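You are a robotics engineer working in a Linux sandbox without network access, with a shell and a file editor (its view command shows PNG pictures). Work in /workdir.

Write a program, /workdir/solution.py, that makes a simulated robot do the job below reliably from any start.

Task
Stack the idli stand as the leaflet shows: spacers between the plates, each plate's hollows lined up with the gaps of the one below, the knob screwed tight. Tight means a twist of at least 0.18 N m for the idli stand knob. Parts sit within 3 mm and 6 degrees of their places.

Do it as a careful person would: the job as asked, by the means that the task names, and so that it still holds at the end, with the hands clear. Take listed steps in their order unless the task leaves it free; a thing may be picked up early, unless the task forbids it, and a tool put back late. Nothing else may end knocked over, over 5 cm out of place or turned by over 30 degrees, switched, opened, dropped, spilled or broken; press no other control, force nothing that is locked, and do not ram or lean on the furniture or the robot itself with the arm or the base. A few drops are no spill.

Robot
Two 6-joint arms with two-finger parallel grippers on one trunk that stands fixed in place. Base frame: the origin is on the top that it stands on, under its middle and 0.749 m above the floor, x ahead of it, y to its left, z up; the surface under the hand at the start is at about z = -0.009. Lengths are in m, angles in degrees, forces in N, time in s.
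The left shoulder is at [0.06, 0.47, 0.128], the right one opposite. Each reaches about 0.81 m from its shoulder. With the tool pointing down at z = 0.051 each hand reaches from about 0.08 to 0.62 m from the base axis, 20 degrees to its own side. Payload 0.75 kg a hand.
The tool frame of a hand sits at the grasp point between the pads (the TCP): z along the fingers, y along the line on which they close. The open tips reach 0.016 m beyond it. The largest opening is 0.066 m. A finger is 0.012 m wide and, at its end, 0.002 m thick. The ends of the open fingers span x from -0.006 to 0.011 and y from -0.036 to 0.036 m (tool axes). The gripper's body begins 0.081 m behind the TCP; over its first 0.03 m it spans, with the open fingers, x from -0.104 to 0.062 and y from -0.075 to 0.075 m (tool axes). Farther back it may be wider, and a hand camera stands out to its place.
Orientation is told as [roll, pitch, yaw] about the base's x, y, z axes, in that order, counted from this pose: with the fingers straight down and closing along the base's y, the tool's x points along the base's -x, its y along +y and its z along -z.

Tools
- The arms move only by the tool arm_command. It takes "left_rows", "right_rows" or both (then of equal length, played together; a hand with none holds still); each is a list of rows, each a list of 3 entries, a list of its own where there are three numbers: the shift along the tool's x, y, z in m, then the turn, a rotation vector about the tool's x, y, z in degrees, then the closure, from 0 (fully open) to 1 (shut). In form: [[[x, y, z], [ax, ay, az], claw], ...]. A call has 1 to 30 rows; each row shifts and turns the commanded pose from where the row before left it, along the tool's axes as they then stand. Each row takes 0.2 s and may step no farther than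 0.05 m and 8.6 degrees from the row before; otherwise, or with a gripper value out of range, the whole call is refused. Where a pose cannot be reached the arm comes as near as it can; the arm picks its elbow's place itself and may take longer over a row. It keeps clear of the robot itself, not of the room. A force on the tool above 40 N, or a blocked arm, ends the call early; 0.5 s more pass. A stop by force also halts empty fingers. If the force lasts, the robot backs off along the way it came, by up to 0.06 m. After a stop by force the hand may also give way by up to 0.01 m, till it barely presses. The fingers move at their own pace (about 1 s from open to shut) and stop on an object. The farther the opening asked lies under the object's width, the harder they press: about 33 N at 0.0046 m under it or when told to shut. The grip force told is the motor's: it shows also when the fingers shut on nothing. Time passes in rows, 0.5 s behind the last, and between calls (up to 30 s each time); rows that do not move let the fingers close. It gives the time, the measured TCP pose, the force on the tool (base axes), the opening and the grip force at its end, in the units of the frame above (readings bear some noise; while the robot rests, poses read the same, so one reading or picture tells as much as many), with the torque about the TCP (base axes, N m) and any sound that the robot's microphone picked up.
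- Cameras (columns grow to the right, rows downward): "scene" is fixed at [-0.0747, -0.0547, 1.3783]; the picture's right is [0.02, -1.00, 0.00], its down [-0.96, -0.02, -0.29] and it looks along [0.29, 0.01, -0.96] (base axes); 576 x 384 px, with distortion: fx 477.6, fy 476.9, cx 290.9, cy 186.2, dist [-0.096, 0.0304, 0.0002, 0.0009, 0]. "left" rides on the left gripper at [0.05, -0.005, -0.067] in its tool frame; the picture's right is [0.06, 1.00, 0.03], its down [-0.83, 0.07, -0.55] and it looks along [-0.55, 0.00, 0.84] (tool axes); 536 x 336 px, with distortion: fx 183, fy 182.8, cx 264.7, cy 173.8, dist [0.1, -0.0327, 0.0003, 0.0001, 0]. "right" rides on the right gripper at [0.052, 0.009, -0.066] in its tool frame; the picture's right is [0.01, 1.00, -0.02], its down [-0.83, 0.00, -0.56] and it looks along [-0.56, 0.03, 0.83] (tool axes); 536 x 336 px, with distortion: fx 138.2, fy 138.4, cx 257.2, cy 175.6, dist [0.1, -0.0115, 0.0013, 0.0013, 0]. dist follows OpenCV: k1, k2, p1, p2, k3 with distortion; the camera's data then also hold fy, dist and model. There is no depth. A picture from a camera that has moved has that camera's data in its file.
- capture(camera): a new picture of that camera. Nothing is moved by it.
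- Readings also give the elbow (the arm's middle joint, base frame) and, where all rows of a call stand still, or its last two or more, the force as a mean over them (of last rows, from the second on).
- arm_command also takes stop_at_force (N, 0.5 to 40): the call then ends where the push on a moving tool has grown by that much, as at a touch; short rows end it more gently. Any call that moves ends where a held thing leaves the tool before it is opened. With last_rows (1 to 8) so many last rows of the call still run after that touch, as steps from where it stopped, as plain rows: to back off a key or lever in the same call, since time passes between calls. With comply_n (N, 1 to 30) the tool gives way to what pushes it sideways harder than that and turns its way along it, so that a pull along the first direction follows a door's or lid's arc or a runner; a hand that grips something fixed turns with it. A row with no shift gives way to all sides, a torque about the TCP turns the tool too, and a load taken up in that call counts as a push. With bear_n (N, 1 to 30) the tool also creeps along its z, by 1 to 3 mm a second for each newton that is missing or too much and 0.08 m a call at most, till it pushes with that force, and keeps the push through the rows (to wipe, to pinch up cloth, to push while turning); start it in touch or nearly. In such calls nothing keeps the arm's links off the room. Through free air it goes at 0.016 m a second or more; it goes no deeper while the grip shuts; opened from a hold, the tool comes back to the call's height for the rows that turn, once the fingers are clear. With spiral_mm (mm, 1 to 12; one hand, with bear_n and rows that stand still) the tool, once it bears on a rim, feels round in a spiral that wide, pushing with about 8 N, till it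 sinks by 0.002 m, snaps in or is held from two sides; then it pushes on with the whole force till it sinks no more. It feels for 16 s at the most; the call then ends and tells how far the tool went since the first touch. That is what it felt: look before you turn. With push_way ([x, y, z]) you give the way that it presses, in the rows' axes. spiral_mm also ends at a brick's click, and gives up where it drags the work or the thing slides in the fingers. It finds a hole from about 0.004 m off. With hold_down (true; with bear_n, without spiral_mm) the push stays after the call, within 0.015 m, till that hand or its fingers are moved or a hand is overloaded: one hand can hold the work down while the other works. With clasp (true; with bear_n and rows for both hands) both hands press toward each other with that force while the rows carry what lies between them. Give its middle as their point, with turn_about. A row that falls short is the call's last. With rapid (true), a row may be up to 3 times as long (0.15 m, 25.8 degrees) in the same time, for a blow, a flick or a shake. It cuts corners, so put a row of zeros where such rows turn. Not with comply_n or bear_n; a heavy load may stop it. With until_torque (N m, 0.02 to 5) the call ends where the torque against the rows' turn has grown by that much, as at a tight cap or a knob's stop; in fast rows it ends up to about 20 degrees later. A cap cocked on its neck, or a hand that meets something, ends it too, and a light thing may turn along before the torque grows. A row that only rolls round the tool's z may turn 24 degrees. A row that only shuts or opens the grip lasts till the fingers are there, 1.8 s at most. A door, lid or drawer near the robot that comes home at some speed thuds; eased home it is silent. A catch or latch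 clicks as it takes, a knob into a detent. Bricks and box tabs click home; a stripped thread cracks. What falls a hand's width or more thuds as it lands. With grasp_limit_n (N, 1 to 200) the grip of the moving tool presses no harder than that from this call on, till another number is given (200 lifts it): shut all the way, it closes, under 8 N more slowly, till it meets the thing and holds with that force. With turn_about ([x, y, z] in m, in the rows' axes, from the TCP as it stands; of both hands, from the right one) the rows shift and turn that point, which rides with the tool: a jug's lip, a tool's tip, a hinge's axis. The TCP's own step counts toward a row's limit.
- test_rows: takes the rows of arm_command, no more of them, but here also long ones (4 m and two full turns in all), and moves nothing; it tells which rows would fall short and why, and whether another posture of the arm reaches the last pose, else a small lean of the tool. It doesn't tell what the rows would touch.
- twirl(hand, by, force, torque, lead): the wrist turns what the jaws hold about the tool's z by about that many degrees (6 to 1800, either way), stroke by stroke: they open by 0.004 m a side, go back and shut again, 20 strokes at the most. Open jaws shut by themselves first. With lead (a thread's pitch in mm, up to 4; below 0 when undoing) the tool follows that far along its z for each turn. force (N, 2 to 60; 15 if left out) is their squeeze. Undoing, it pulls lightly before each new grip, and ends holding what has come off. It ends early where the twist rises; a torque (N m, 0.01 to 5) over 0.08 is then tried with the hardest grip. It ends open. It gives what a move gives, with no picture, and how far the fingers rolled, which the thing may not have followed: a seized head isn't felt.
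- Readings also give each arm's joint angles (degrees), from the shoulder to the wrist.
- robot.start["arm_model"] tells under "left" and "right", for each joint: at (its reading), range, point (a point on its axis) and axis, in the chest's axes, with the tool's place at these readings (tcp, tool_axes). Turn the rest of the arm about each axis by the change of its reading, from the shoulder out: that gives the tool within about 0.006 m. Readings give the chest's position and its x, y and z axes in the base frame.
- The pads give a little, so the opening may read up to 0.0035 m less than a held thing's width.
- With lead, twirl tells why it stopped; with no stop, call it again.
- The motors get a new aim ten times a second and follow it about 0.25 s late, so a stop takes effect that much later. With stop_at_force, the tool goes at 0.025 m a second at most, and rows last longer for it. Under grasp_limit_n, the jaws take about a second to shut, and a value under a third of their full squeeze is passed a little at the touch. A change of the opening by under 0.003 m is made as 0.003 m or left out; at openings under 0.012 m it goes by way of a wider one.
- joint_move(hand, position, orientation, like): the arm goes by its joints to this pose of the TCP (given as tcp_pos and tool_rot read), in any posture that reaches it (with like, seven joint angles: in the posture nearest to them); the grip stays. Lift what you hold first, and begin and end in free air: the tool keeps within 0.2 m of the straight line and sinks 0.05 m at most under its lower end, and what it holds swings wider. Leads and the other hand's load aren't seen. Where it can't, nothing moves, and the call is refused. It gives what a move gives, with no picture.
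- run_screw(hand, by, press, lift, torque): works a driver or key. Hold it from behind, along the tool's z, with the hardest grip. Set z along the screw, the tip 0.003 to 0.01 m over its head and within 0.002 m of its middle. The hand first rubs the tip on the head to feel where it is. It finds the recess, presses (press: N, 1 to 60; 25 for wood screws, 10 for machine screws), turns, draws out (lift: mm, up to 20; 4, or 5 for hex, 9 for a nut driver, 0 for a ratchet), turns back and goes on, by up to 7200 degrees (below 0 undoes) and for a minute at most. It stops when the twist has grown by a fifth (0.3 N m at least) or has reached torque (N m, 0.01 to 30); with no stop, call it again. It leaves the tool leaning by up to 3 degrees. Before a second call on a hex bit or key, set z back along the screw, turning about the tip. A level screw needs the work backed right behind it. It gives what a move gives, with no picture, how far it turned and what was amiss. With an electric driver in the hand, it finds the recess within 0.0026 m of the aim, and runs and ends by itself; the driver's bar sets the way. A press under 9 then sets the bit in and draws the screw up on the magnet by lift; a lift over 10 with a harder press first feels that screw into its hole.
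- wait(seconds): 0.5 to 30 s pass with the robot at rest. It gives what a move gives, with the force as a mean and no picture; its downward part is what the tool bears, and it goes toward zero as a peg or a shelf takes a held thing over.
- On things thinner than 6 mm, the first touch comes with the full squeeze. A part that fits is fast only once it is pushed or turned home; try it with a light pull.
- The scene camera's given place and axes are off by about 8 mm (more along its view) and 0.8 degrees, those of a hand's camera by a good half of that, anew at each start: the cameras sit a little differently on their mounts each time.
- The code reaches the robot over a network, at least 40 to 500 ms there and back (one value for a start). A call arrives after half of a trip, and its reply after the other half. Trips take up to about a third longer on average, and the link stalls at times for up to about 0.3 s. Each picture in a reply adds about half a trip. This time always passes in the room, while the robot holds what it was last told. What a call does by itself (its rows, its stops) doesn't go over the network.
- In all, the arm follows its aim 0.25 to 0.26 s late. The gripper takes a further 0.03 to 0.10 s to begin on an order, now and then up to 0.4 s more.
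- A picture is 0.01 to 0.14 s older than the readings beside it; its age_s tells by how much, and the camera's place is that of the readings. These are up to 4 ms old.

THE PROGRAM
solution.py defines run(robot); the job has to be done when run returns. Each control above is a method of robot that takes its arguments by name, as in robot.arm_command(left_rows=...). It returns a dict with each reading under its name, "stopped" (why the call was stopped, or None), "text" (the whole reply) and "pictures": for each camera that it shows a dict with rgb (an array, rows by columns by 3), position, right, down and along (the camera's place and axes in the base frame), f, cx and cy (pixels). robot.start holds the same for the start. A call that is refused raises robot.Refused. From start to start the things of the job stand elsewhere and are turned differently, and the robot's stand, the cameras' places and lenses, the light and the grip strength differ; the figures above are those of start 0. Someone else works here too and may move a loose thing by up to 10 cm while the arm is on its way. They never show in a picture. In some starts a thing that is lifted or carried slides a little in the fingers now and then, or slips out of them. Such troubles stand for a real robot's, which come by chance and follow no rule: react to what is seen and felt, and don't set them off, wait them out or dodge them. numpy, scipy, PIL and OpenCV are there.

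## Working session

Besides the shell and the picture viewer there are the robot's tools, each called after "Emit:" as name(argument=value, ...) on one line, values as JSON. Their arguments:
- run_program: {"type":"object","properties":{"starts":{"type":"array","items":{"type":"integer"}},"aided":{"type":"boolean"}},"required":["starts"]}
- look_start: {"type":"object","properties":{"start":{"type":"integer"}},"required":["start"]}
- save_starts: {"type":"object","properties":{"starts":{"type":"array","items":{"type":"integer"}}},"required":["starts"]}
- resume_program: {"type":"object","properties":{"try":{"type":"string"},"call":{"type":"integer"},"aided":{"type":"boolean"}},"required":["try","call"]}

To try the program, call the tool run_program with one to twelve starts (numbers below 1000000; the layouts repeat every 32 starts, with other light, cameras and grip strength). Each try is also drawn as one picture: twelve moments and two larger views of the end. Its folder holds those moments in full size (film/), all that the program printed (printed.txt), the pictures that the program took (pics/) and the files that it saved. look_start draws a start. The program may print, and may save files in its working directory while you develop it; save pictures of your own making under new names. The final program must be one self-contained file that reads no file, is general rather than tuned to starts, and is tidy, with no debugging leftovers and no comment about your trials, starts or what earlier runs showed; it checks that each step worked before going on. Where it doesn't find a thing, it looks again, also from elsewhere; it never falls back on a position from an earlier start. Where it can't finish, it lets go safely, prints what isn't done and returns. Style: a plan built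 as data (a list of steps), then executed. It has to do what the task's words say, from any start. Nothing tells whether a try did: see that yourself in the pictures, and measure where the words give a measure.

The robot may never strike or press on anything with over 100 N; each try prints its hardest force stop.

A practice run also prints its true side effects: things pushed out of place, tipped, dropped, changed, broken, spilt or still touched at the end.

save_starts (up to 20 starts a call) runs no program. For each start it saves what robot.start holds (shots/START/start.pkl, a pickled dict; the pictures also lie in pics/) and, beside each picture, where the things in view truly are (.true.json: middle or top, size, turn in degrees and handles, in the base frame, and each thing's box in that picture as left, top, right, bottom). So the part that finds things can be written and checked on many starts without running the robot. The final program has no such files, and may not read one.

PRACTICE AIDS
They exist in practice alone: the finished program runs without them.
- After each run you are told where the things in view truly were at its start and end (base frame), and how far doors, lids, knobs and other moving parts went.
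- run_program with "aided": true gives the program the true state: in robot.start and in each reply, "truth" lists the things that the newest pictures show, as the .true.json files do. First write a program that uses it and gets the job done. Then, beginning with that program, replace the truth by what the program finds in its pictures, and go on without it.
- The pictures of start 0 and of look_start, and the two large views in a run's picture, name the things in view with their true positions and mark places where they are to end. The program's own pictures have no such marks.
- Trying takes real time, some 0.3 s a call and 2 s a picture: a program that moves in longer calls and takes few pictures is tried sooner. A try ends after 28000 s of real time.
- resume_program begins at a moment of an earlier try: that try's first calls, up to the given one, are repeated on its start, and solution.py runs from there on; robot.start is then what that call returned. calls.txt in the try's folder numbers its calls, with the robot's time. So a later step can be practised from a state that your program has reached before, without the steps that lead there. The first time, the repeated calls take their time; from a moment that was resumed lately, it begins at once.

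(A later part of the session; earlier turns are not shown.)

```bash
cd /workdir && cat src/p6_bench.py
```

```text
# ---------------------------------------------------------------- the job

# Places on the table that a hand looks at: distance from its shoulder (m), and degrees toward the other arm.
SURVEY = ((0.28, 5), (0.17, 35), (0.39, 30), (0.29, 60), (0.46, 48), (0.42, 68), (0.58, 55), (0.62, 72))
# Close looks at plates: which plate (0 is the nearest), the hand's height (m), its heading and lean (degrees).
CLOSE_LOOKS = ((1, 0.13, 0, 20), (0, 0.15, 45, 0), (0, 0.09, -30, 0), (0, 0.08, 30, 25))
# Where a part is tried on the rod: along and across the hand's heading (m).
THREADING_TRIES = ((0, 0), (0.003, 0), (-0.003, 0), (0, 0.003), (0, -0.003))
WORKING_REACH = 0.59  # an arm works on the rod only within this distance (m) of its shoulder
# How the hand may lean against the axis of a part that has fallen (degrees); a plate allows only the first four.
FALLEN_LEANS = (30, 15, 0, -15, 60, -55, 75, 90, 145, -145)
ATTEMPTS = 6  # of each step
SWEEP, STROKES = 132, 16  # how far the wrist turns to either side in a stroke (degrees), and how often at most


@dataclass(eq=False)
class Grasp:
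    """A way for an arm to take a part, and the heading at which it then brings it to the rod."""
    score: float
    arm: Arm
    part: Part
    heading: float
    lean: float
    rod_heading: float = None

    def pose(self, height=0.0):
        top = self.part.top.shifted(height * UP)
        return top @ upright((0, 0), 0, self.heading - top.yaw) @ self.part.kind.hold(self.lean).inverse()


def best(grasps):
    return next((grasp for grasp in sorted(grasps, key=lambda grasp: -grasp.score) if grasp.arm.reaches(grasp.pose())), None)


class Screw:
    """How far the knob has been turned (degrees), and the twists (N m) read on the way."""

    def __init__(self):
        self.turned, self.readings, self.twists = 0, [], np.zeros(1)

    @property
    def step(self):
        """How far it may be turned before the twist is read again."""
        return 6 if self.twists.max() > 0.1 else 12 if self.turned > 1500 else 24

    @property
    def tight(self):
        """Fingers with a weak grip ride over the lobes, so a lesser twist counts if it is read many times."""
        return self.twists[-2:].mean() > TWIST or (self.twists > 0.8 * TWIST).sum() >= 6

    def note(self, reading):
        """Most readings are taken while the knob runs free: they tell the wrist's own friction."""
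        self.turned += self.step
        self.readings.append(reading)
        self.twists = np.array(self.readings) - np.median(self.readings)


class Bench:
    """What is known of the work, and what can be done to it.

    Places are in the work frame: on the board under the foot's middle, with the board's axes.
    """

    def __init__(self, robot):
        self.arms = [Arm(robot, 'left'), Arm(robot, 'right')]
        self.loose, self.stacked, self.sighted = [], [], []
        self.held = None  # a Part with its top in the tool's axes
        self.carried = None  # the Grasp of a part that has left the table and has no new place yet
        self.lost_over_rod = False
        self.wanted_yaws = {}  # by place in the stack
        self.rod, self.edges = np.zeros(2), None
        self.surveys = 0
        self.screw = Screw()

    scale = property(lambda self: self.arm.model.scale)
    plate_level = property(lambda self: self.level(2 * self.stacked.count(PLATE) - 1))
    nearest = property(lambda self: min(self.arms, key=lambda arm: gap(arm.shoulder, self.rod)))

    def level(self, count=None):
        """Height of the stack's top, or of the top of its first `count` parts."""
        return (SEAT_H + sum(kind.height for kind in self.stacked[:count])) * self.scale

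    def missing(self, kind):
        return kind.count - self.stacked.count(kind) - sum(part.kind is kind for part in self.loose)

    def park(self, arm):
        pose = arm.model.to_work @ tool_pose(arm.chain.shoulder + [0.24, 0, 0], TRAVEL + 0.02, 0, 0)
        if gap(arm.wish.p, pose.p) > 0.05:
            arm.travel(pose)

    def use(self, arm):
        for other in self.arms:
            if other is not arm:
                self.park(other)
        self.arm = arm

    # ---- room for the hand

    def obstacles(self, but=None):
        """Upright cylinders (x, y, radius, top) round the trunk, the stand and the loose parts, but for one of these."""
        trunk = self.arm.model.to_work.p[:2]
        wide = (PLATE_R, self.plate_level) if self.stacked else (FOOT_R + 0.014, SEAT_H)
        cylinders = [(*trunk, 0.03, 1.0), (*trunk, 0.06, 0.06), (*self.rod, wide[0] * self.scale + 0.003, wide[1]),
                     (*self.rod, HUB_R, ROD_H * self.scale)]
        for part in self.loose:
            if part is not but:
                (x, y, z), kind, slope = part.middle, part.kind, np.sin(part.top.tilt)
                cylinders += [(x, y, kind.neck * self.scale + 0.004 * slope, z + kind.height / 2),
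                              (x, y, kind.radius * self.scale, z + 0.003 + kind.radius * slope)]
        cylinders = np.array(cylinders)
        for cylinder in cylinders:
            if but and gap(cylinder, but.middle) < cylinder[2] and cylinder[3] < but.middle[2] + 0.01:
                cylinder[3] = min(cylinder[3], but.middle[2] - 0.012)  # the fingertips may go down to what the part lies on
        return cylinders

    def room(self, arm, pose, opening, but=None):
        """What is left, on the way down to a pose, between the arm and the things about or the leaflet behind them."""
        way = [pose] + arm.line(pose, arm.above(pose), 0.1)
        middles, radii = map(np.concatenate, zip(*(arm.balls(other, opening) for other in way)))
        cylinders = self.obstacles(but)
        beside = np.linalg.norm(middles[:, None, :2] - cylinders[:, :2], axis=2) - cylinders[:, 2]
        apart = np.maximum(beside, middles[:, 2:] - cylinders[:, 3]).min(1)
        return (np.minimum(apart, self.edges[1] + 0.02 + 0.4 * middles[:, 2] - middles[:, 0]) - radii).min()

    def comfort(self, arm, pose):
        """How well the arm can work at this pose; None where it cannot."""
        across = pose.R[:, 1]
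        askew = wrap(np.arctan2(-across[0], across[1]) - arm.bearing(pose.p))
        if abs(askew) > 122 * DEG or abs(across[2]) > 0.45 or pose.tilt < 137 * DEG:
            return None
        ease = min(arm.ease(other) for other in [pose.shifted(z * UP) for z in (-0.01, 0.045)] + arm.line(pose, arm.above(pose), 0.06))
        stretch = max(gap(pose.p, arm.shoulder) - 0.5, 0)
        return min(ease / (15 * DEG), 1) - 0.5 * askew ** 2 - 10 * stretch - 3 * abs(across[2]) if ease > 0 else None

    def grasps(self, arm, part, lean=LEAN):
        for askew in np.arange(-176, 180, 8) * DEG:
            grasp = Grasp(0, arm, part, arm.bearing(part.top.p) + askew, lean)
            comfort = self.comfort(arm, grasp.pose())
            if comfort is not None:
                room = self.room(arm, grasp.pose(), part.kind.opening, part)
                if room > 0:
                    yield replace(grasp, score=comfort + min(room / 0.008, 1))

    def rod_comfort(self, arm, kind, askew):
        """How well the arm can lead a part down the rod; None where it cannot."""
        heading = arm.bearing(self.rod) + askew
        high, low = (kind.grasp(np.r_[self.rod, z + kind.height], heading) for z in (ROD_H * self.scale + 0.03, self.level()))
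        return self.comfort(arm, low) if arm.ease(high) > 8 * DEG and gap(arm.shoulder, self.rod) < WORKING_REACH else None

    def ways(self, part, yaw):
        """Grasps by which the part can be brought onto the rod, with this yaw if one is given."""
        for grasp in (grasp for arm in self.arms for grasp in self.grasps(arm, part)):
            bearing = grasp.arm.bearing(self.rod)
            for askew in [0, -20 * DEG, 20 * DEG] if yaw is None else [wrap(grasp.heading + yaw - part.top.yaw - bearing, np.pi / 2)]:
                comfort = self.rod_comfort(grasp.arm, part.kind, askew)
                if comfort is not None:
                    yield replace(grasp, score=grasp.score + 2 * comfort, rod_heading=bearing + askew)

    def free_places(self, kind, arm):
        """Parts of this kind as they could lie on the board; first those that lie free and handy for this arm."""
        cylinders, inset = self.obstacles(), 0.02 + kind.radius / 4
        places = box((self.edges[0] + inset, self.edges[1] - 0.03 - kind.radius, 9), (-0.3, 0.3, 41), (0, 0, 1))
        free = (np.linalg.norm(places[:, None, :2] - cylinders[:, :2], axis=2) - cylinders[:, 2]).min(1) - kind.radius * self.scale
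        order = np.argsort(np.linalg.norm(places[:, :2] - (2 * self.rod + arm.shoulder[:2]) / 3, axis=1) - 2 * np.minimum(free, 0.025))
        return [Part(kind, upright(places[k], kind.height * self.scale)) for k in order if free[k] > 0.008]

    def place_for(self, grasp):
        """A way to lay down what this grasp takes, as upright as the hand's own lean allows."""
        lean = np.clip(grasp.lean, -30 * DEG, 40 * DEG)
        lays = (best(self.grasps(grasp.arm, place, lean)) for place in self.free_places(grasp.part.kind, grasp.arm))
        return next(filter(None, lays), None)

    def choose(self, kind, yaw):
        """The best way for a part of this kind. Far parts go first, as the growing stack will be in their way."""
        parts = sorted((part for part in self.loose if part.kind is kind), key=lambda part: -gap(part.top.p, self.nearest.shoulder))
        ways = [way for way in (best(self.ways(part, yaw)) for part in parts) if way]
        return max(ways, key=lambda way: min(way.score, 1.2), default=None)

    def relay(self, kind, yaw):
        """Grasps to take a part that no arm can bring to the rod, and to lay it where the nearer arm can."""
        for part in sorted((part for part in self.loose if part.kind is kind), key=lambda part: gap(part.top.p, self.rod)):
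            for arm, lean in itertools.product(sorted(self.arms, key=lambda arm: gap(arm.shoulder, part.top.p)), (LEAN, 0)):
                take, lays = best(self.grasps(arm, part, lean)), []
                self.loose.remove(part)
                places = (place for place in self.free_places(kind, self.nearest) if take and any(self.grasps(arm, place, lean)))
                for place in itertools.islice(places, 6):
                    for lay in list(self.grasps(arm, place, lean))[::2]:
                        laid = Part(kind, upright(place.top.p, place.top.p[2], part.top.yaw + lay.heading - take.heading))
                        lays += [replace(lay, score=lay.score + way.score) for way in self.ways(laid, yaw)]
                self.loose.append(part)
                lay = best(lays)
                if lay:
                    return take, lay
        raise Trouble('no %s is found that a hand can take' % kind.name)

    # ---- looking

    def survey(self):
        """Pictures of the table from the working hand, each time from somewhat other places."""
        arm, views = self.arm, []
        inward, swerve = -np.sign(arm.chain.shoulder[1]), (0, 0, 25, -25, -40, 40, 10)[self.surveys % 7] * DEG
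        self.surveys += 1
        arm.claw = 0.0
        for reach, angle in SURVEY:
            point = arm.model.to_work(arm.chain.shoulder + reach * rot_z(inward * angle * DEG)[:, 0]) * [1, 1, 0]
            pose = arm.viewpoint(point, TRAVEL, arm.bearing(point) + swerve)
            if arm.ease(pose) > 0:
                arm.travel(pose)
                views.append(arm.look())
        return views

    def look_round(self, point, height):
        """Pictures of a place from three sides, from as little over `height` as there is room for."""
        self.use(min(self.arms, key=lambda arm: gap(arm.shoulder, point)))
        arm, views = self.arm, []
        arm.claw = 0.0
        for aside, lean in ((-0.35, 0), (0, 25 * DEG), (0.35, 0)):
            poses = (arm.viewpoint(point + aside * (z - point[2] + 0.07) * rot_z(heading)[:, 1], z, heading, lean)
                     for z in np.arange(height, TRAVEL + 0.02, 0.02)
                     for heading in arm.bearing(point) + np.array([0, 30, -30, 60, -60, 90, -90]) * DEG)
            roomy = (pose for pose in poses if self.comfort(arm, pose) is not None and self.room(arm, pose, FULL_OPENING) > 0.01)
            for pose in itertools.islice(roomy, 1):
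                arm.travel(pose)
                views.append(arm.look())
        return views

    def spot_parts(self, views):
        for view, (x, y, radius, top) in itertools.product(views, self.obstacles()[2:4]):
            view.hide(np.vstack([ring(12, radius), ring(12, radius, top)]) + [x, y, 0])
        self.sighted += find_parts(views)

    def list_parts(self, doubted=None):
        """Take the surest of the sighted parts for the loose ones; those of the doubted kind after a close look."""
        self.loose = []
        for score, part in sorted(self.sighted, key=lambda sighted: -sighted[0]):
            x, y, _ = place = part.middle
            by_board = self.edges[0] - 0.2 < x < self.edges[1] + 0.03 and abs(y) < 0.49
            free = gap(place, self.rod) > FOOT_R and all(gap(place, arm.shoulder) > 0.14 for arm in self.arms)
            distinct = all(gap(place, other.middle) > 0.8 * max(part.kind.radius, other.kind.radius) + 0.009 for other in self.loose)
            if by_board and free and distinct and self.missing(part.kind):
                if self.examine(part) if part.kind is doubted else score > 0.33:
                    self.loose.append(part)

    def examine(self, part):
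        """See from close by whether a small part is there, and how it lies on the board or beside it."""
        ground = part.top.p * [1, 1, 0]
        views = self.look_round(ground, 0.06)
        if len(views) < 2:
            return False
        score, part.top = find_fallen(views, part.kind, ground + box((-0.016, 0.016, 23), (-0.016, 0.016, 23), (-0.012, 0, 5)))
        if not part.fallen and part.top.p[2] > part.kind.height - 0.005:
            part.top.p[2] = part.kind.height * self.scale
        return score > 0.33

    def search_plates(self, kind):
        """Look for a small part that has fallen onto a plate."""
        hubs = [np.r_[self.rod, self.plate_level]] * bool(self.stacked) + [part.top.p for part in self.loose if part.kind is PLATE]
        matches = [(0.42, None)]
        for hub in hubs:
            views = self.look_round(hub, hub[2] + 0.08)
            for sector in ring(8, 0.05, RIM_H - PLATE_H) if len(views) > 1 else ():
                places = sector + box((-0.026, 0.026, 36), (-0.026, 0.026, 36), (0, 0, 1))
                out = np.linalg.norm(places[:, :2], axis=1)
                matches.append(find_fallen(views, kind, hub + places[(out > HUB_R + kind.radius) & (out < PLATE_R)]))
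        _, top = max(matches, key=lambda match: match[0])
        self.loose += [Part(kind, top)] if top else []

    def take_stock(self, kind):
        """Find the loose parts anew; those of this kind however they may have fallen."""
< truncated lines 271-304 >
...ates) and edges[0] < place @ rot_z(yaw)[:, 0] < edges[1]]
        if not feet:
            raise Trouble('the %s hand does not see the foot on the board' % side)
        model.to_work = upright(feet[0], 0, yaw).inverse()
        self.rod = np.zeros(2)
        if gap(arm.shoulder, self.rod) < WORKING_REACH:
            self.sight_rod(arm.bearing(self.rod), 0.018)
            model.to_work, self.rod = model.to_work.shifted(-np.r_[self.rod, 0]), np.zeros(2)
        self.edges = edges + model.to_work.p[0]
        for view in views:
            view.place()
        self.spot_parts(views)
        self.list_parts()

    def sight_rod(self, heading, half=0.007):
        """Measure the rod in the posture in which a part is to be put on it."""
        arm, top, views = self.arm, ROD_H * self.scale, []
        arm.claw = 0.0
        heights = np.linspace(max(self.level() + 0.002, top - 0.045), top - 0.003, 24)
        for sideways in (-0.04, 0, 0.04):
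            pose = SPACER.grasp(np.r_[self.rod, top + 0.032] + sideways * rot_z(heading)[:, 1], heading)
            (arm.go if views else arm.travel)(pose)
            views.append(arm.look())
        rod, clearness = find_rod(views, self.rod, heights, half)
        if clearness < 0.25:
            raise Trouble('the rod does not show where the stand was seen')
        self.rod = rod

    def sight_top_plate(self):
        """The pose of the uppermost plate on the stand, which has to lie at its height."""
        if gap(self.arm.shoulder, self.rod) > WORKING_REACH:
            self.use(self.nearest)
        arm = self.arm
        arm.claw = 0.0
        guess = upright(self.rod, self.plate_level)
        for swerve in (0, 30 * DEG, -30 * DEG):
            arm.travel(arm.viewpoint(guess.p, TRAVEL - 0.01, arm.bearing(self.rod) + swerve))
            top = fit_part(arm.look(), [RIM], guess, [0.005, 0.005, 0.005, 0.01, 0.01, 0.05])
            if top is not None and abs(top.p[2] - guess.p[2]) < 0.006:
                self.rod = top.p[:2]
                return top
        raise Trouble('the top plate does not show at its place on the stand')

    def sight_held(self):
        """Measure anew how the held part sits in the fingers."""
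        arm, kind, view = self.arm, self.held.kind, self.arm.look()
        top = kind.locate(view, view.tool @ self.held.top, 0.001 if kind is KNOB else 0.008, [0.002] * 3 + [0.025, 0.025, 0.05])
        if top is None or not arm.holds(kind) or top.tilt > 8 * DEG:
            raise Trouble('the %s does not sit right in the fingers' % kind.name)
        self.held.top = view.tool.inverse() @ top

    # ---- handling

    def close_on(self, part):
        hold = self.arm.pose.inverse() @ part.top
        self.arm.open(0)
        if not self.arm.holds(part.kind):
            raise Trouble('the fingers did not close on the %s' % part.kind.name)
        self.held = Part(part.kind, Pose(hold.p * [1, 0, 1], hold.R))

    def rise(self):
        arm = self.arm
        clear = Pose(arm.pose.p + max(ROD_H * self.scale + 0.045 - arm.pose.p[2], 0) * UP, arm.wish.R)
        arm.go(clear if gap(clear.p, self.rod) < FOOT_R else arm.above(clear), step=0.015)

    def release(self):
        self.held = self.carried = None
        self.arm.open(max(self.arm.opening, 0.021) + 0.016 * (self.arm.claw == 1))
        self.rise()

    def pick(self, grasp):
        arm, part, kind = grasp.arm, grasp.part, grasp.part.kind
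        point = kind.hold(grasp.lean).p
        self.use(arm)
        arm.claw = 1 - kind.opening / FULL_OPENING
        arm.travel(grasp.pose(0.045))
        for heights, half, spread in (((0.033,), 0.024, [0.01, 0.01, 0.0015]), ((0.022, 0.014, 0.008), 0.006, [0.001] * 3)):
            arm.feed([grasp.pose(height) for height in heights], point, [0.002, 0.002, 0.006])
            if part.top.tilt < 80 * DEG:
                top = kind.locate(arm.look(), part.top, half, spread + [0.006, 0.006, 0.006 if part.fallen else 0.05])
                if top is None or gap(top.p, part.top.p) > 0.7 * half or abs(wrap(top.yaw - part.top.yaw)) > 8 * DEG:
                    raise Trouble('the %s does not lie as it was seen' % kind.name)
                part.top = top
        arm.lower(grasp.pose(), point, 0.0025)
        self.close_on(part)
        self.loose.remove(part)
        self.carried = grasp
        crowding = max(2 * PLATE_R * self.scale + 0.02 - gap(part.top.p, self.rod), 0) if kind is PLATE and self.stacked else 0
        away, lift = crowding * unit(np.r_[part.top.p[:2] - self.rod, 0]), 0.04 * np.sin(part.top.tilt)
        arm.go(grasp.pose(0.012), *(grasp.pose(height + lift).shifted(share * away)
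                                    for height, share in ((0.018, 0.3), (0.024, 1), (0.045, 1))), step=0.01)

    def grip_on_rod(self, kind, level, yaw=0.0):
        """Close the fingers on the part of the stack that has its top at this level."""
        arm, part = self.arm, Part(kind, upright(self.rod, level, yaw))
        grasp, point = Grasp(0, arm, part, arm.bearing(self.rod), LEAN), kind.hold().p
        arm.claw = 1 - kind.opening / FULL_OPENING
        arm.travel(grasp.pose(ROD_H * self.scale + 0.035 - level))
        arm.lower(grasp.pose(0.01), point, 0.012)
        arm.lower(grasp.pose(0.001), point, 0.0025)
        self.close_on(part)

    def feel_for_lost_part(self, kind):
        """A part that has left the fingers over the rod may have slid down it."""
        self.use(self.nearest)
        self.sight_rod(self.arm.bearing(self.rod))
        try:
            self.grip_on_rod(kind, self.level() + kind.height * self.scale)
            self.stacked.append(kind)
        except Trouble as trouble:
            print('feel along the rod: %s' % trouble)
        self.release()

    def put_down(self, grasp):
        arm, kind, hold = self.arm, self.held.kind, self.held.top
        arm.travel(grasp.pose(0.045))
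        arm.lower(grasp.pose(-0.002), kind.hold(grasp.lean).p, 0.004)
        top = arm.pose @ hold
        self.release()
        self.loose.append(Part(kind, upright(top.p, kind.height * self.scale, top.yaw)))

    def set_upright(self, part):
        """Take a part as it has fallen, and lay it on a free place of the board."""
        for lean in FALLEN_LEANS[:4] if part.kind is PLATE else FALLEN_LEANS:
            take = best(grasp for arm in self.arms for grasp in self.grasps(arm, part, lean * DEG))
            lay = take and self.place_for(take)
            if lay:
                self.pick(take)
                return self.put_down(lay)
        raise Trouble('no hand can take the fallen %s' % part.kind.name)

    def gather(self, kind):
        """Find the parts of this kind again, and set up those that have fallen; the uppermost first."""
        for _ in range(5):
            self.take_stock(kind)
            fallen = [part for part in self.loose if part.fallen]
            if not fallen:
                break
            self.set_upright(max(fallen, key=lambda part: part.middle[2]))
        else:
            raise Trouble('a fallen %s does not stay upright' % kind.name)
        if self.missing(kind) and self.lost_over_rod:
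            self.feel_for_lost_part(kind)
        self.lost_over_rod = False

    def on_rod(self, underside, heading, yaw, offset=(0, 0)):
        """The tool's pose, at about this heading, that has the held part on the rod's axis."""
        kind, hold = self.held.kind, self.held.top
        turn = (kind.grasp(np.zeros(3), heading) @ hold).yaw
        turn += 0 if yaw is None else wrap(yaw - turn, np.pi / 2)
        return upright(self.rod + rot_z(heading)[:2, :2] @ offset, underside + kind.height * self.scale, turn) @ hold.inverse()

    def thread(self, heading, yaw):
        """Bring the held part onto the rod and lead it down to its seat."""
        arm, kind, top = self.arm, self.held.kind, ROD_H * self.scale
        seat = top - KNOB_LEAD_IN if kind is KNOB else self.level()
        arm.travel(self.on_rod(top + 0.025, heading, yaw))
        for offset in THREADING_TRIES:
            self.sight_held()
            stations = [self.on_rod(top + height, heading, yaw, offset) for height in (0.015, 0.011, 0.008, 0.006, 0.004)]
            arm.feed(stations, self.held.top.p, [0.001, 0.001, 0.004])
            if arm.lower(self.on_rod(max(seat, top - 0.012), heading, yaw, offset), self.held.top.p, 0.002, 2 * TOUCH) < 0.0035:
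                break
            arm.go(self.on_rod(top + 0.028, heading, yaw, offset), step=0.008)
        else:
            raise Trouble('the %s does not go onto the rod' % kind.name)
        if arm.lower(self.on_rod(seat + LET_GO, heading, yaw, offset), self.held.top.p, 0.012) > 0.009:
            raise Trouble('the %s did not get down to its seat' % kind.name)

    def make_safe(self):
        """Empty the working hand and take it out of the way; where the loose parts lie is no longer sure."""
        arm, grasp = self.arm, self.carried
        if grasp and arm.holds(grasp.part.kind):
            self.rise()
            lay = self.place_for(grasp)
            if lay is None:
                raise Trouble('there is no place to lay the %s down' % grasp.part.kind.name)
            self.put_down(lay)
        else:
            self.lost_over_rod |= bool(grasp) and gap(arm.pose.p, self.rod) < 0.03
            self.release()
        self.park(arm)
        arm.settle()
        self.loose = []

    # ---- the steps of the plan

    def add(self, kind, place):
        """Put a part on the stand, as the one at this place from the bottom."""
        if self.missing(kind):
            self.gather(kind)
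        if len(self.stacked) > place:
            return
        square = self.stacked.count(PLATE) * np.pi / 4
        astray = wrap(self.line_up() + np.pi / 4 - square, np.pi / 2) if self.stacked else 0
        yaw = self.wanted_yaws[place] = square + astray - np.clip(astray, -DEG, DEG) if kind is PLATE else None
        grasp = self.choose(kind, yaw)
        if grasp is None:
            take, lay = self.relay(kind, yaw)
            self.pick(take)
            self.put_down(lay)
            self.use(self.nearest)
            grasp = self.choose(kind, yaw)
        if grasp is None:
            raise Trouble('no arm can bring a %s to the rod' % kind.name)
        self.use(grasp.arm)
        self.sight_rod(grasp.rod_heading)
        self.pick(grasp)
        self.thread(grasp.rod_heading, yaw)
        self.stacked.append(kind)
        self.release()

    def line_up(self):
        """See that the top plate has its hollows over the gaps of the one below, and turn it if not; gives its yaw."""
        wanted = self.wanted_yaws[2 * self.stacked.count(PLATE) - 2]
        for tolerance in (2.5, 2.5, 3, 4):
            yaw = self.sight_top_plate().yaw
            if abs(wrap(wanted - yaw, np.pi / 2)) < tolerance * DEG:
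                return yaw
            self.grip_on_rod(PLATE, self.plate_level, yaw)
            heading, underside = self.arm.bearing(self.rod), self.plate_level - PLATE_H * self.scale + LET_GO
            turns = yaw + np.linspace(0, np.clip(wrap(wanted - yaw, np.pi / 2), -40 * DEG, 40 * DEG), 6)
            self.arm.feed([self.on_rod(underside + 0.005, heading, turn) for turn in turns], self.held.top.p, [0.002, 0.002, 0.004])
            self.arm.lower(self.on_rod(underside, heading, turns[-1]), self.held.top.p, 0.002)
            self.release()
        raise Trouble('the plate does not stay lined up')

    def tighten(self):
        """Screw the knob down stroke by stroke, pressing on it so that the stand does not spin."""
        self.use(self.nearest)
        self.sight_top_plate()
        arm, screw, middle = self.arm, self.screw, self.arm.bearing(self.rod)
        knob = Part(KNOB, upright(self.rod - np.clip(self.rod, -0.001, 0.001), self.level()))

        def over(turn):
            left = max(ROD_H * self.scale - KNOB_LEAD_IN - self.level(-1) - PITCH * screw.turned / 360, 0)
            return KNOB.grasp(knob.top.p + left * UP, middle - turn * DEG, 0)

        arm.claw = 1 - KNOB.opening / FULL_OPENING
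        arm.travel(over(0).shifted(0.03 * UP))
        arm.lower(over(0).shifted(0.002 * UP), KNOB.hold(0).p, 0.004)
        turn, lead = 0, arm.wish.p - arm.pose.p + 0.003 * UP
        for _ in range(STROKES):
            arm.open(KNOB.opening)
            arm.go(*(over(angle).shifted(lead) for angle in np.linspace(turn, -SWEEP, 4)))
            turn, miss = -SWEEP, over(0).p - arm.pose.p
            self.close_on(knob)
            arm.go(over(turn).shifted(lead), step=0.008, press=PRESS)
            while turn < SWEEP and not screw.tight:
                turn += screw.step
                arm.go(over(turn).shifted(lead), press=PRESS)
                screw.note(arm.twist)
            lead = lead + 0.5 * np.r_[(over(0).p - arm.pose.p)[:2], miss[2]]
            arm.go(over(turn).shifted(lead), step=0.008)
            if screw.tight:
                break
        self.release()
        if not screw.tight or screw.turned < 720:
            raise Trouble('the knob does not run down and get tight')

    def inspect(self):
        """See that the top plate is still in its place and that the knob sits down on it."""
        self.sight_top_plate()
        seat = upright(self.rod, self.level())
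        top = fit_part(self.arm.look(), KNOB.outlines, seat, [0.0007, 0.0007, 0.006] + [0.005] * 3)
        if top is None or top.p[2] > seat.p[2] + 0.004:
            raise Trouble('the knob does not show screwed down on the top plate')


def make_plan():
    """The steps of the job: what each is called, the method that does it, and its arguments."""
    plan = [('calibrate the %s arm' % side, Bench.calibrate, [side]) for side in ('left', 'right')]
    for place, kind in enumerate([PLATE, SPACER, PLATE, SPACER, PLATE, SPACER, PLATE]):
        name = '%s %d' % (kind.name, place // 2 + 1)
        plan.append(('stack ' + name, Bench.add, [kind, place]))
        if kind is PLATE:
            plan.append(('line up ' + name, Bench.line_up, []))
    return plan + [('put the knob on', Bench.add, [KNOB, 7]), ('tighten the knob', Bench.tighten, []),
                   ('inspect the stand', Bench.inspect, [])]


def attempt(robot, name, action, *arguments):
    try:
        action(*arguments)
    except (Trouble, robot.Refused) as trouble:
        print('%s: %s' % (name, trouble))
        return False
    return True


def run(robot):
    bench, plan, failures = Bench(robot), make_plan(), 0
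    while plan and failures < ATTEMPTS:
        name, action, arguments = plan[0]
        if attempt(robot, name, action, bench, *arguments):
            plan, failures = plan[1:], 0
        elif any(attempt(robot, 'let go', bench.make_safe) for _ in range(3)):
            failures += 1
        else:
            break
    attempt(robot, 'clear the hand', bench.park, bench.arm)
    print('Not done: ' + ', '.join(name for name, _, _ in plan) if plan else 'The stand is stacked and its knob is tight.')
```

```bash
cd /workdir && sed -n 268,306p src/p6_bench.py; cat src/p5_arm.py
```

```text
    def take_stock(self, kind):
        """Find the loose parts anew; those of this kind however they may have fallen."""
        self.sighted = []
        for arm in sorted(self.arms, key=lambda arm: arm is not self.arm):
            self.use(arm)
            views = self.survey()
            if kind is PLATE:
                self.sighted += find_leaning_plates(views, self.rod)
            self.spot_parts(views)
        self.list_parts(None if kind is PLATE else kind)
        if kind is not PLATE and self.missing(kind):
            self.search_plates(kind)

    def calibrate(self, side):
        """Learn one arm's errors, and find the foot, the board and the parts with its camera."""
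        self.use(next(arm for arm in self.arms if arm.side == side))
        arm, model = self.arm, self.arm.model
        model.forget()
        self.park(arm)
        arm.open(0.025)
        narrow, views = arm.look(), self.survey()
        model.set_mount(*fit_mount([narrow] + views[1:4], model.told_mount))
        for view in views:
            model.learn(view, 0.05)
        plates = sorted((track['place'] * [1, 1, 0] for track in model.tracks), key=lambda place: gap(place, arm.shoulder))
        if len(plates) < 2:
            raise Trouble('the %s hand sees fewer than two plates' % side)
        for k, (which, z, heading, lean) in enumerate(CLOSE_LOOKS):
            heading = arm.bearing(plates[which]) - np.sign(arm.chain.shoulder[1]) * heading * DEG
            (arm.travel if k < 2 else arm.go)(arm.viewpoint(plates[which] + SHEET_H * UP, z, heading, lean * DEG))
            model.learn(arm.look(), 0.012)
        for view in views:
            view.place()
        yaw, edges = find_board(views)
        feet = [place for _, place in find_discs(views, lambda view: -view.tint, FOOT_R * model.scale, FOOT_EDGE_H)
                if all(gap(place, plate) > PLATE_R for plate in plates) and edges[0] < place @ rot_z(yaw)[:, 0] < edges[1]]
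        if not feet:
            raise Trouble('the %s hand does not see the foot on the board' % side)
# ---------------------------------------------------------------- arms

def box(*sides):
    return np.array(list(itertools.product(*(np.linspace(*side) for side in sides))))


GRIPPER_BODY = np.vstack([box((-0.042, 0.045, 5), (-0.078, 0.078, 9), (-0.083, -0.135, 3)),
                          box((-0.105, -0.06, 3), (-0.025, 0.025, 3), (-0.1, -0.14, 2))])


def read_pose(reply, side):
    roll, pitch, yaw = np.array(reply[side + '_tool_rot']) * DEG
    return Pose(np.array(reply[side + '_tcp_pos'], float), rot_z(yaw) @ rot_y(pitch) @ rot([roll, 0, 0]) @ rot_y(np.pi))


class Arm:
    """Moves one arm, with all poses given as they truly are."""

    def __init__(self, robot, side):
        start, picture = robot.start, robot.start['pictures'][side]
        self.robot, self.side = robot, side
        self.chain = Chain(start['arm_model'][side], np.array(start['chest position']))
        self.aim = read_pose(start, side)
        self.model = Model(self.chain, self.aim.inverse() @ camera_pose(picture))
        self.top_edge = unit(np.array([0, -picture['cy'], picture['f']]))
        self.claw = 0.0
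        self.note(start)

    shoulder = property(lambda self: self.model.to_work(self.chain.shoulder))
    pose = property(lambda self: self.model.tool(self.q))
    wish = property(lambda self: self.model.tool(self.chain.inverse(self.aim)))

    def note(self, reply):
        self.q = self.chain.inverse(read_pose(reply, self.side))
        self.opening = reply[self.side + '_opening']
        self.push, self.twist = reply[self.side + '_wrist_force'][2], reply[self.side + '_ft_torque'][2]

    def look(self):
        return View(self.robot.capture(camera=self.side)['pictures'][self.side], self.model, self.opening)

    def holds(self, kind):
        return self.claw == 1 and abs(self.opening - 2 * kind.neck * self.model.scale) < 0.0045

    def bearing(self, place):
        return np.arctan2(place[1] - self.shoulder[1], place[0] - self.shoulder[0])

    def ease(self, pose):
        return self.chain.ease(self.model.joints(pose))

    def above(self, pose):
        """The pose raised to the height for travel, and drawn in as far as the reach needs."""
        high, outward = Pose(np.r_[pose.p[:2], max(pose.p[2], TRAVEL)], pose.R), rot_z(self.bearing(pose.p))[:, 0]
        drawn_in = (high.shifted(-by * outward) for by in np.arange(0, 0.1, 0.01))
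        return next((other for other in drawn_in if self.ease(other) > 5 * DEG), high)

    def viewpoint(self, point, z, heading, least_lean=0.0):
        """A pose at height z from which `point` shows between the fingertips and the picture's edge."""
        mount, poses = self.model.mount(), []
        for lean in np.arange(least_lean, 55 * DEG, 5 * DEG):
            tool = tool_pose((0, 0), z, heading, lean)
            gaze = tool.R @ ((mount.R @ self.top_edge + unit([PAD_X, 0, TIP] - mount.p)) * [1, 0, 1])
            eye = tool(mount.p)
            poses.append(tool.shifted(point - eye - gaze * (point[2] - eye[2]) / gaze[2]))
        return max(poses, key=lambda pose: min(self.ease(pose), 10 * DEG))

    def balls(self, pose, opening):
        """Middles and radii of balls that enclose the hand and the forearm with a margin."""
        share = np.linspace(0, 1, 5)[:, None, None]
        fingers = np.vstack(both_fingers((share * FINGER_HULL[:-2] + (1 - share) * FINGER_HULL[2:]).reshape(-1, 3), opening))
        camera = self.model.mount().p + box((0, 0, 1), (0, 0, 1), (0, -0.03, 3))
        elbow, wrist, _ = self.chain.links(self.model.joints(pose))
        limb = self.model.stand(self.model.x)(np.linspace(elbow.p, wrist.p, 8))
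        groups = [(pose(fingers), 0.002 + 0.05 * (TIP - fingers[:, 2])), (pose(GRIPPER_BODY), 0.008), (pose(camera), 0.018),
                  (pose(box((0, 0, 1), (0, 0, 1), (-0.14, -0.17, 2))), 0.045), (limb, 0.045)]
        return np.vstack([p for p, _ in groups]), np.concatenate([np.broadcast_to(r, len(p)) for p, r in groups])

    def rows(self, aims):
        steps = [last.inverse() @ aim for last, aim in zip([self.aim] + aims, aims)]
        return {self.side + '_rows': [[step.p.tolist(), (rotvec(step.R) / DEG).tolist(), self.claw] for step in steps]}

    def reaches(self, pose):
        """Whether the robot agrees that the hand gets there, with some room toward its own shoulder."""
        beyond = pose.shifted(-0.007 * (UP + rot_z(self.bearing(pose.p))[:, 0]))
        path = self.line(self.above(self.wish), self.above(pose), 0.1)[-28:] + [beyond]
        reply = self.robot.test_rows(**self.rows([self.chain.forward(self.model.joints(other)) for other in path]))
        return 'fall short' not in reply['text']

    def send(self, aims):
        for first in range(0, len(aims), 30):
            reply = self.robot.arm_command(**self.rows(aims[first:first + 30]))
            self.aim = aims[first:first + 30][-1]
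            self.note(reply)
            if reply['stopped'] or 'out of reach' in reply['text']:
                self.aim = read_pose(reply, self.side)
                raise Trouble(reply['stopped'] or 'the %s hand cannot get there' % self.side)

    def settle(self):
        """Have the robot aim where the hand is, whatever has become of earlier rows."""
        reply = self.robot.wait(seconds=0.5)
        reply = self.robot.joint_move(hand=self.side, position=reply[self.side + '_tcp_pos'],
                                      orientation=reply[self.side + '_tool_rot'], like=reply[self.side + '_joint angles'])
        self.aim = read_pose(reply, self.side)
        self.note(reply)

    def open(self, width):
        self.claw = float(np.clip(1 - width / FULL_OPENING, 0, 1))
        self.send([self.aim])

    def line(self, a, b, step):
        """Poses from a to b on which the wrist moves straight and the hand turns evenly."""
        back = np.array([0, 0, -self.chain.hand])
        turn = rotvec(a.R.T @ b.R)
        n = int(max(np.linalg.norm(b.p - a.p) / step, np.linalg.norm(turn) / (8.1 * DEG))) + 1
        frames = [Pose(a(back) + s * (b(back) - a(back)), a.R @ rot(s * turn)) for s in np.arange(1, n + 1) / n]
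        return [Pose(frame(-back), frame.R) for frame in frames]

    def go(self, *poses, step=0.025, press=0.0):
        """Go through the poses; `press` (N) winds up shoulder and elbow so that the hand pushes straight down."""
        path = [self.wish]
        for pose in poses:
            q = self.model.joints(pose)
            levers = [gap(self.chain.forward(q).p, joint) for joint in (self.chain.shoulder, self.chain.links(q)[0].p)]
            q[1:3] += press * np.array(levers) / JOINT_STIFFNESS
            path += self.line(path[-1], self.model.tool(q) if press else pose, step)
        self.send([self.chain.forward(self.model.joints(pose)) for pose in path[1:]])

    def travel(self, pose):
        self.go(self.above(self.wish), self.above(pose), pose)

    def feed(self, stations, point, tolerance, tries=4):
        """Go from station to station, aiming off by as much as the soft joints trail."""
        lead, miss = self.wish(point) - self.pose(point), np.zeros(3)
        for k, station in enumerate(stations + stations[-1:] * tries):
            if k >= len(stations) and (np.linalg.norm(miss / tolerance) < 1 or self.push > TOUCH):
                break
            lead = np.clip(lead + miss * [1, 1, 0.5], -0.012, 0.012)
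            self.go(station.shifted(lead), step=0.006)
            miss = station(point) - self.pose(point)

    def lower(self, pose, point, step, force=TOUCH):
        """Go straight down to the pose, or till the hand pushes with this force; gives the height that is left."""
        while True:
            lead, left = self.wish(point) - self.pose(point), self.pose(point)[2] - pose(point)[2]
            if left < 0.0005 or self.push > force or lead[2] < -0.02:
                return left
            aside = np.clip(lead, -0.005, 0.005) if self.push < 0.7 * TOUCH else self.wish(point) - pose(point)
            self.go(pose.shifted(np.r_[aside[:2], lead[2] + left - np.clip(left, 0.001, step)]), step=0.006)
```

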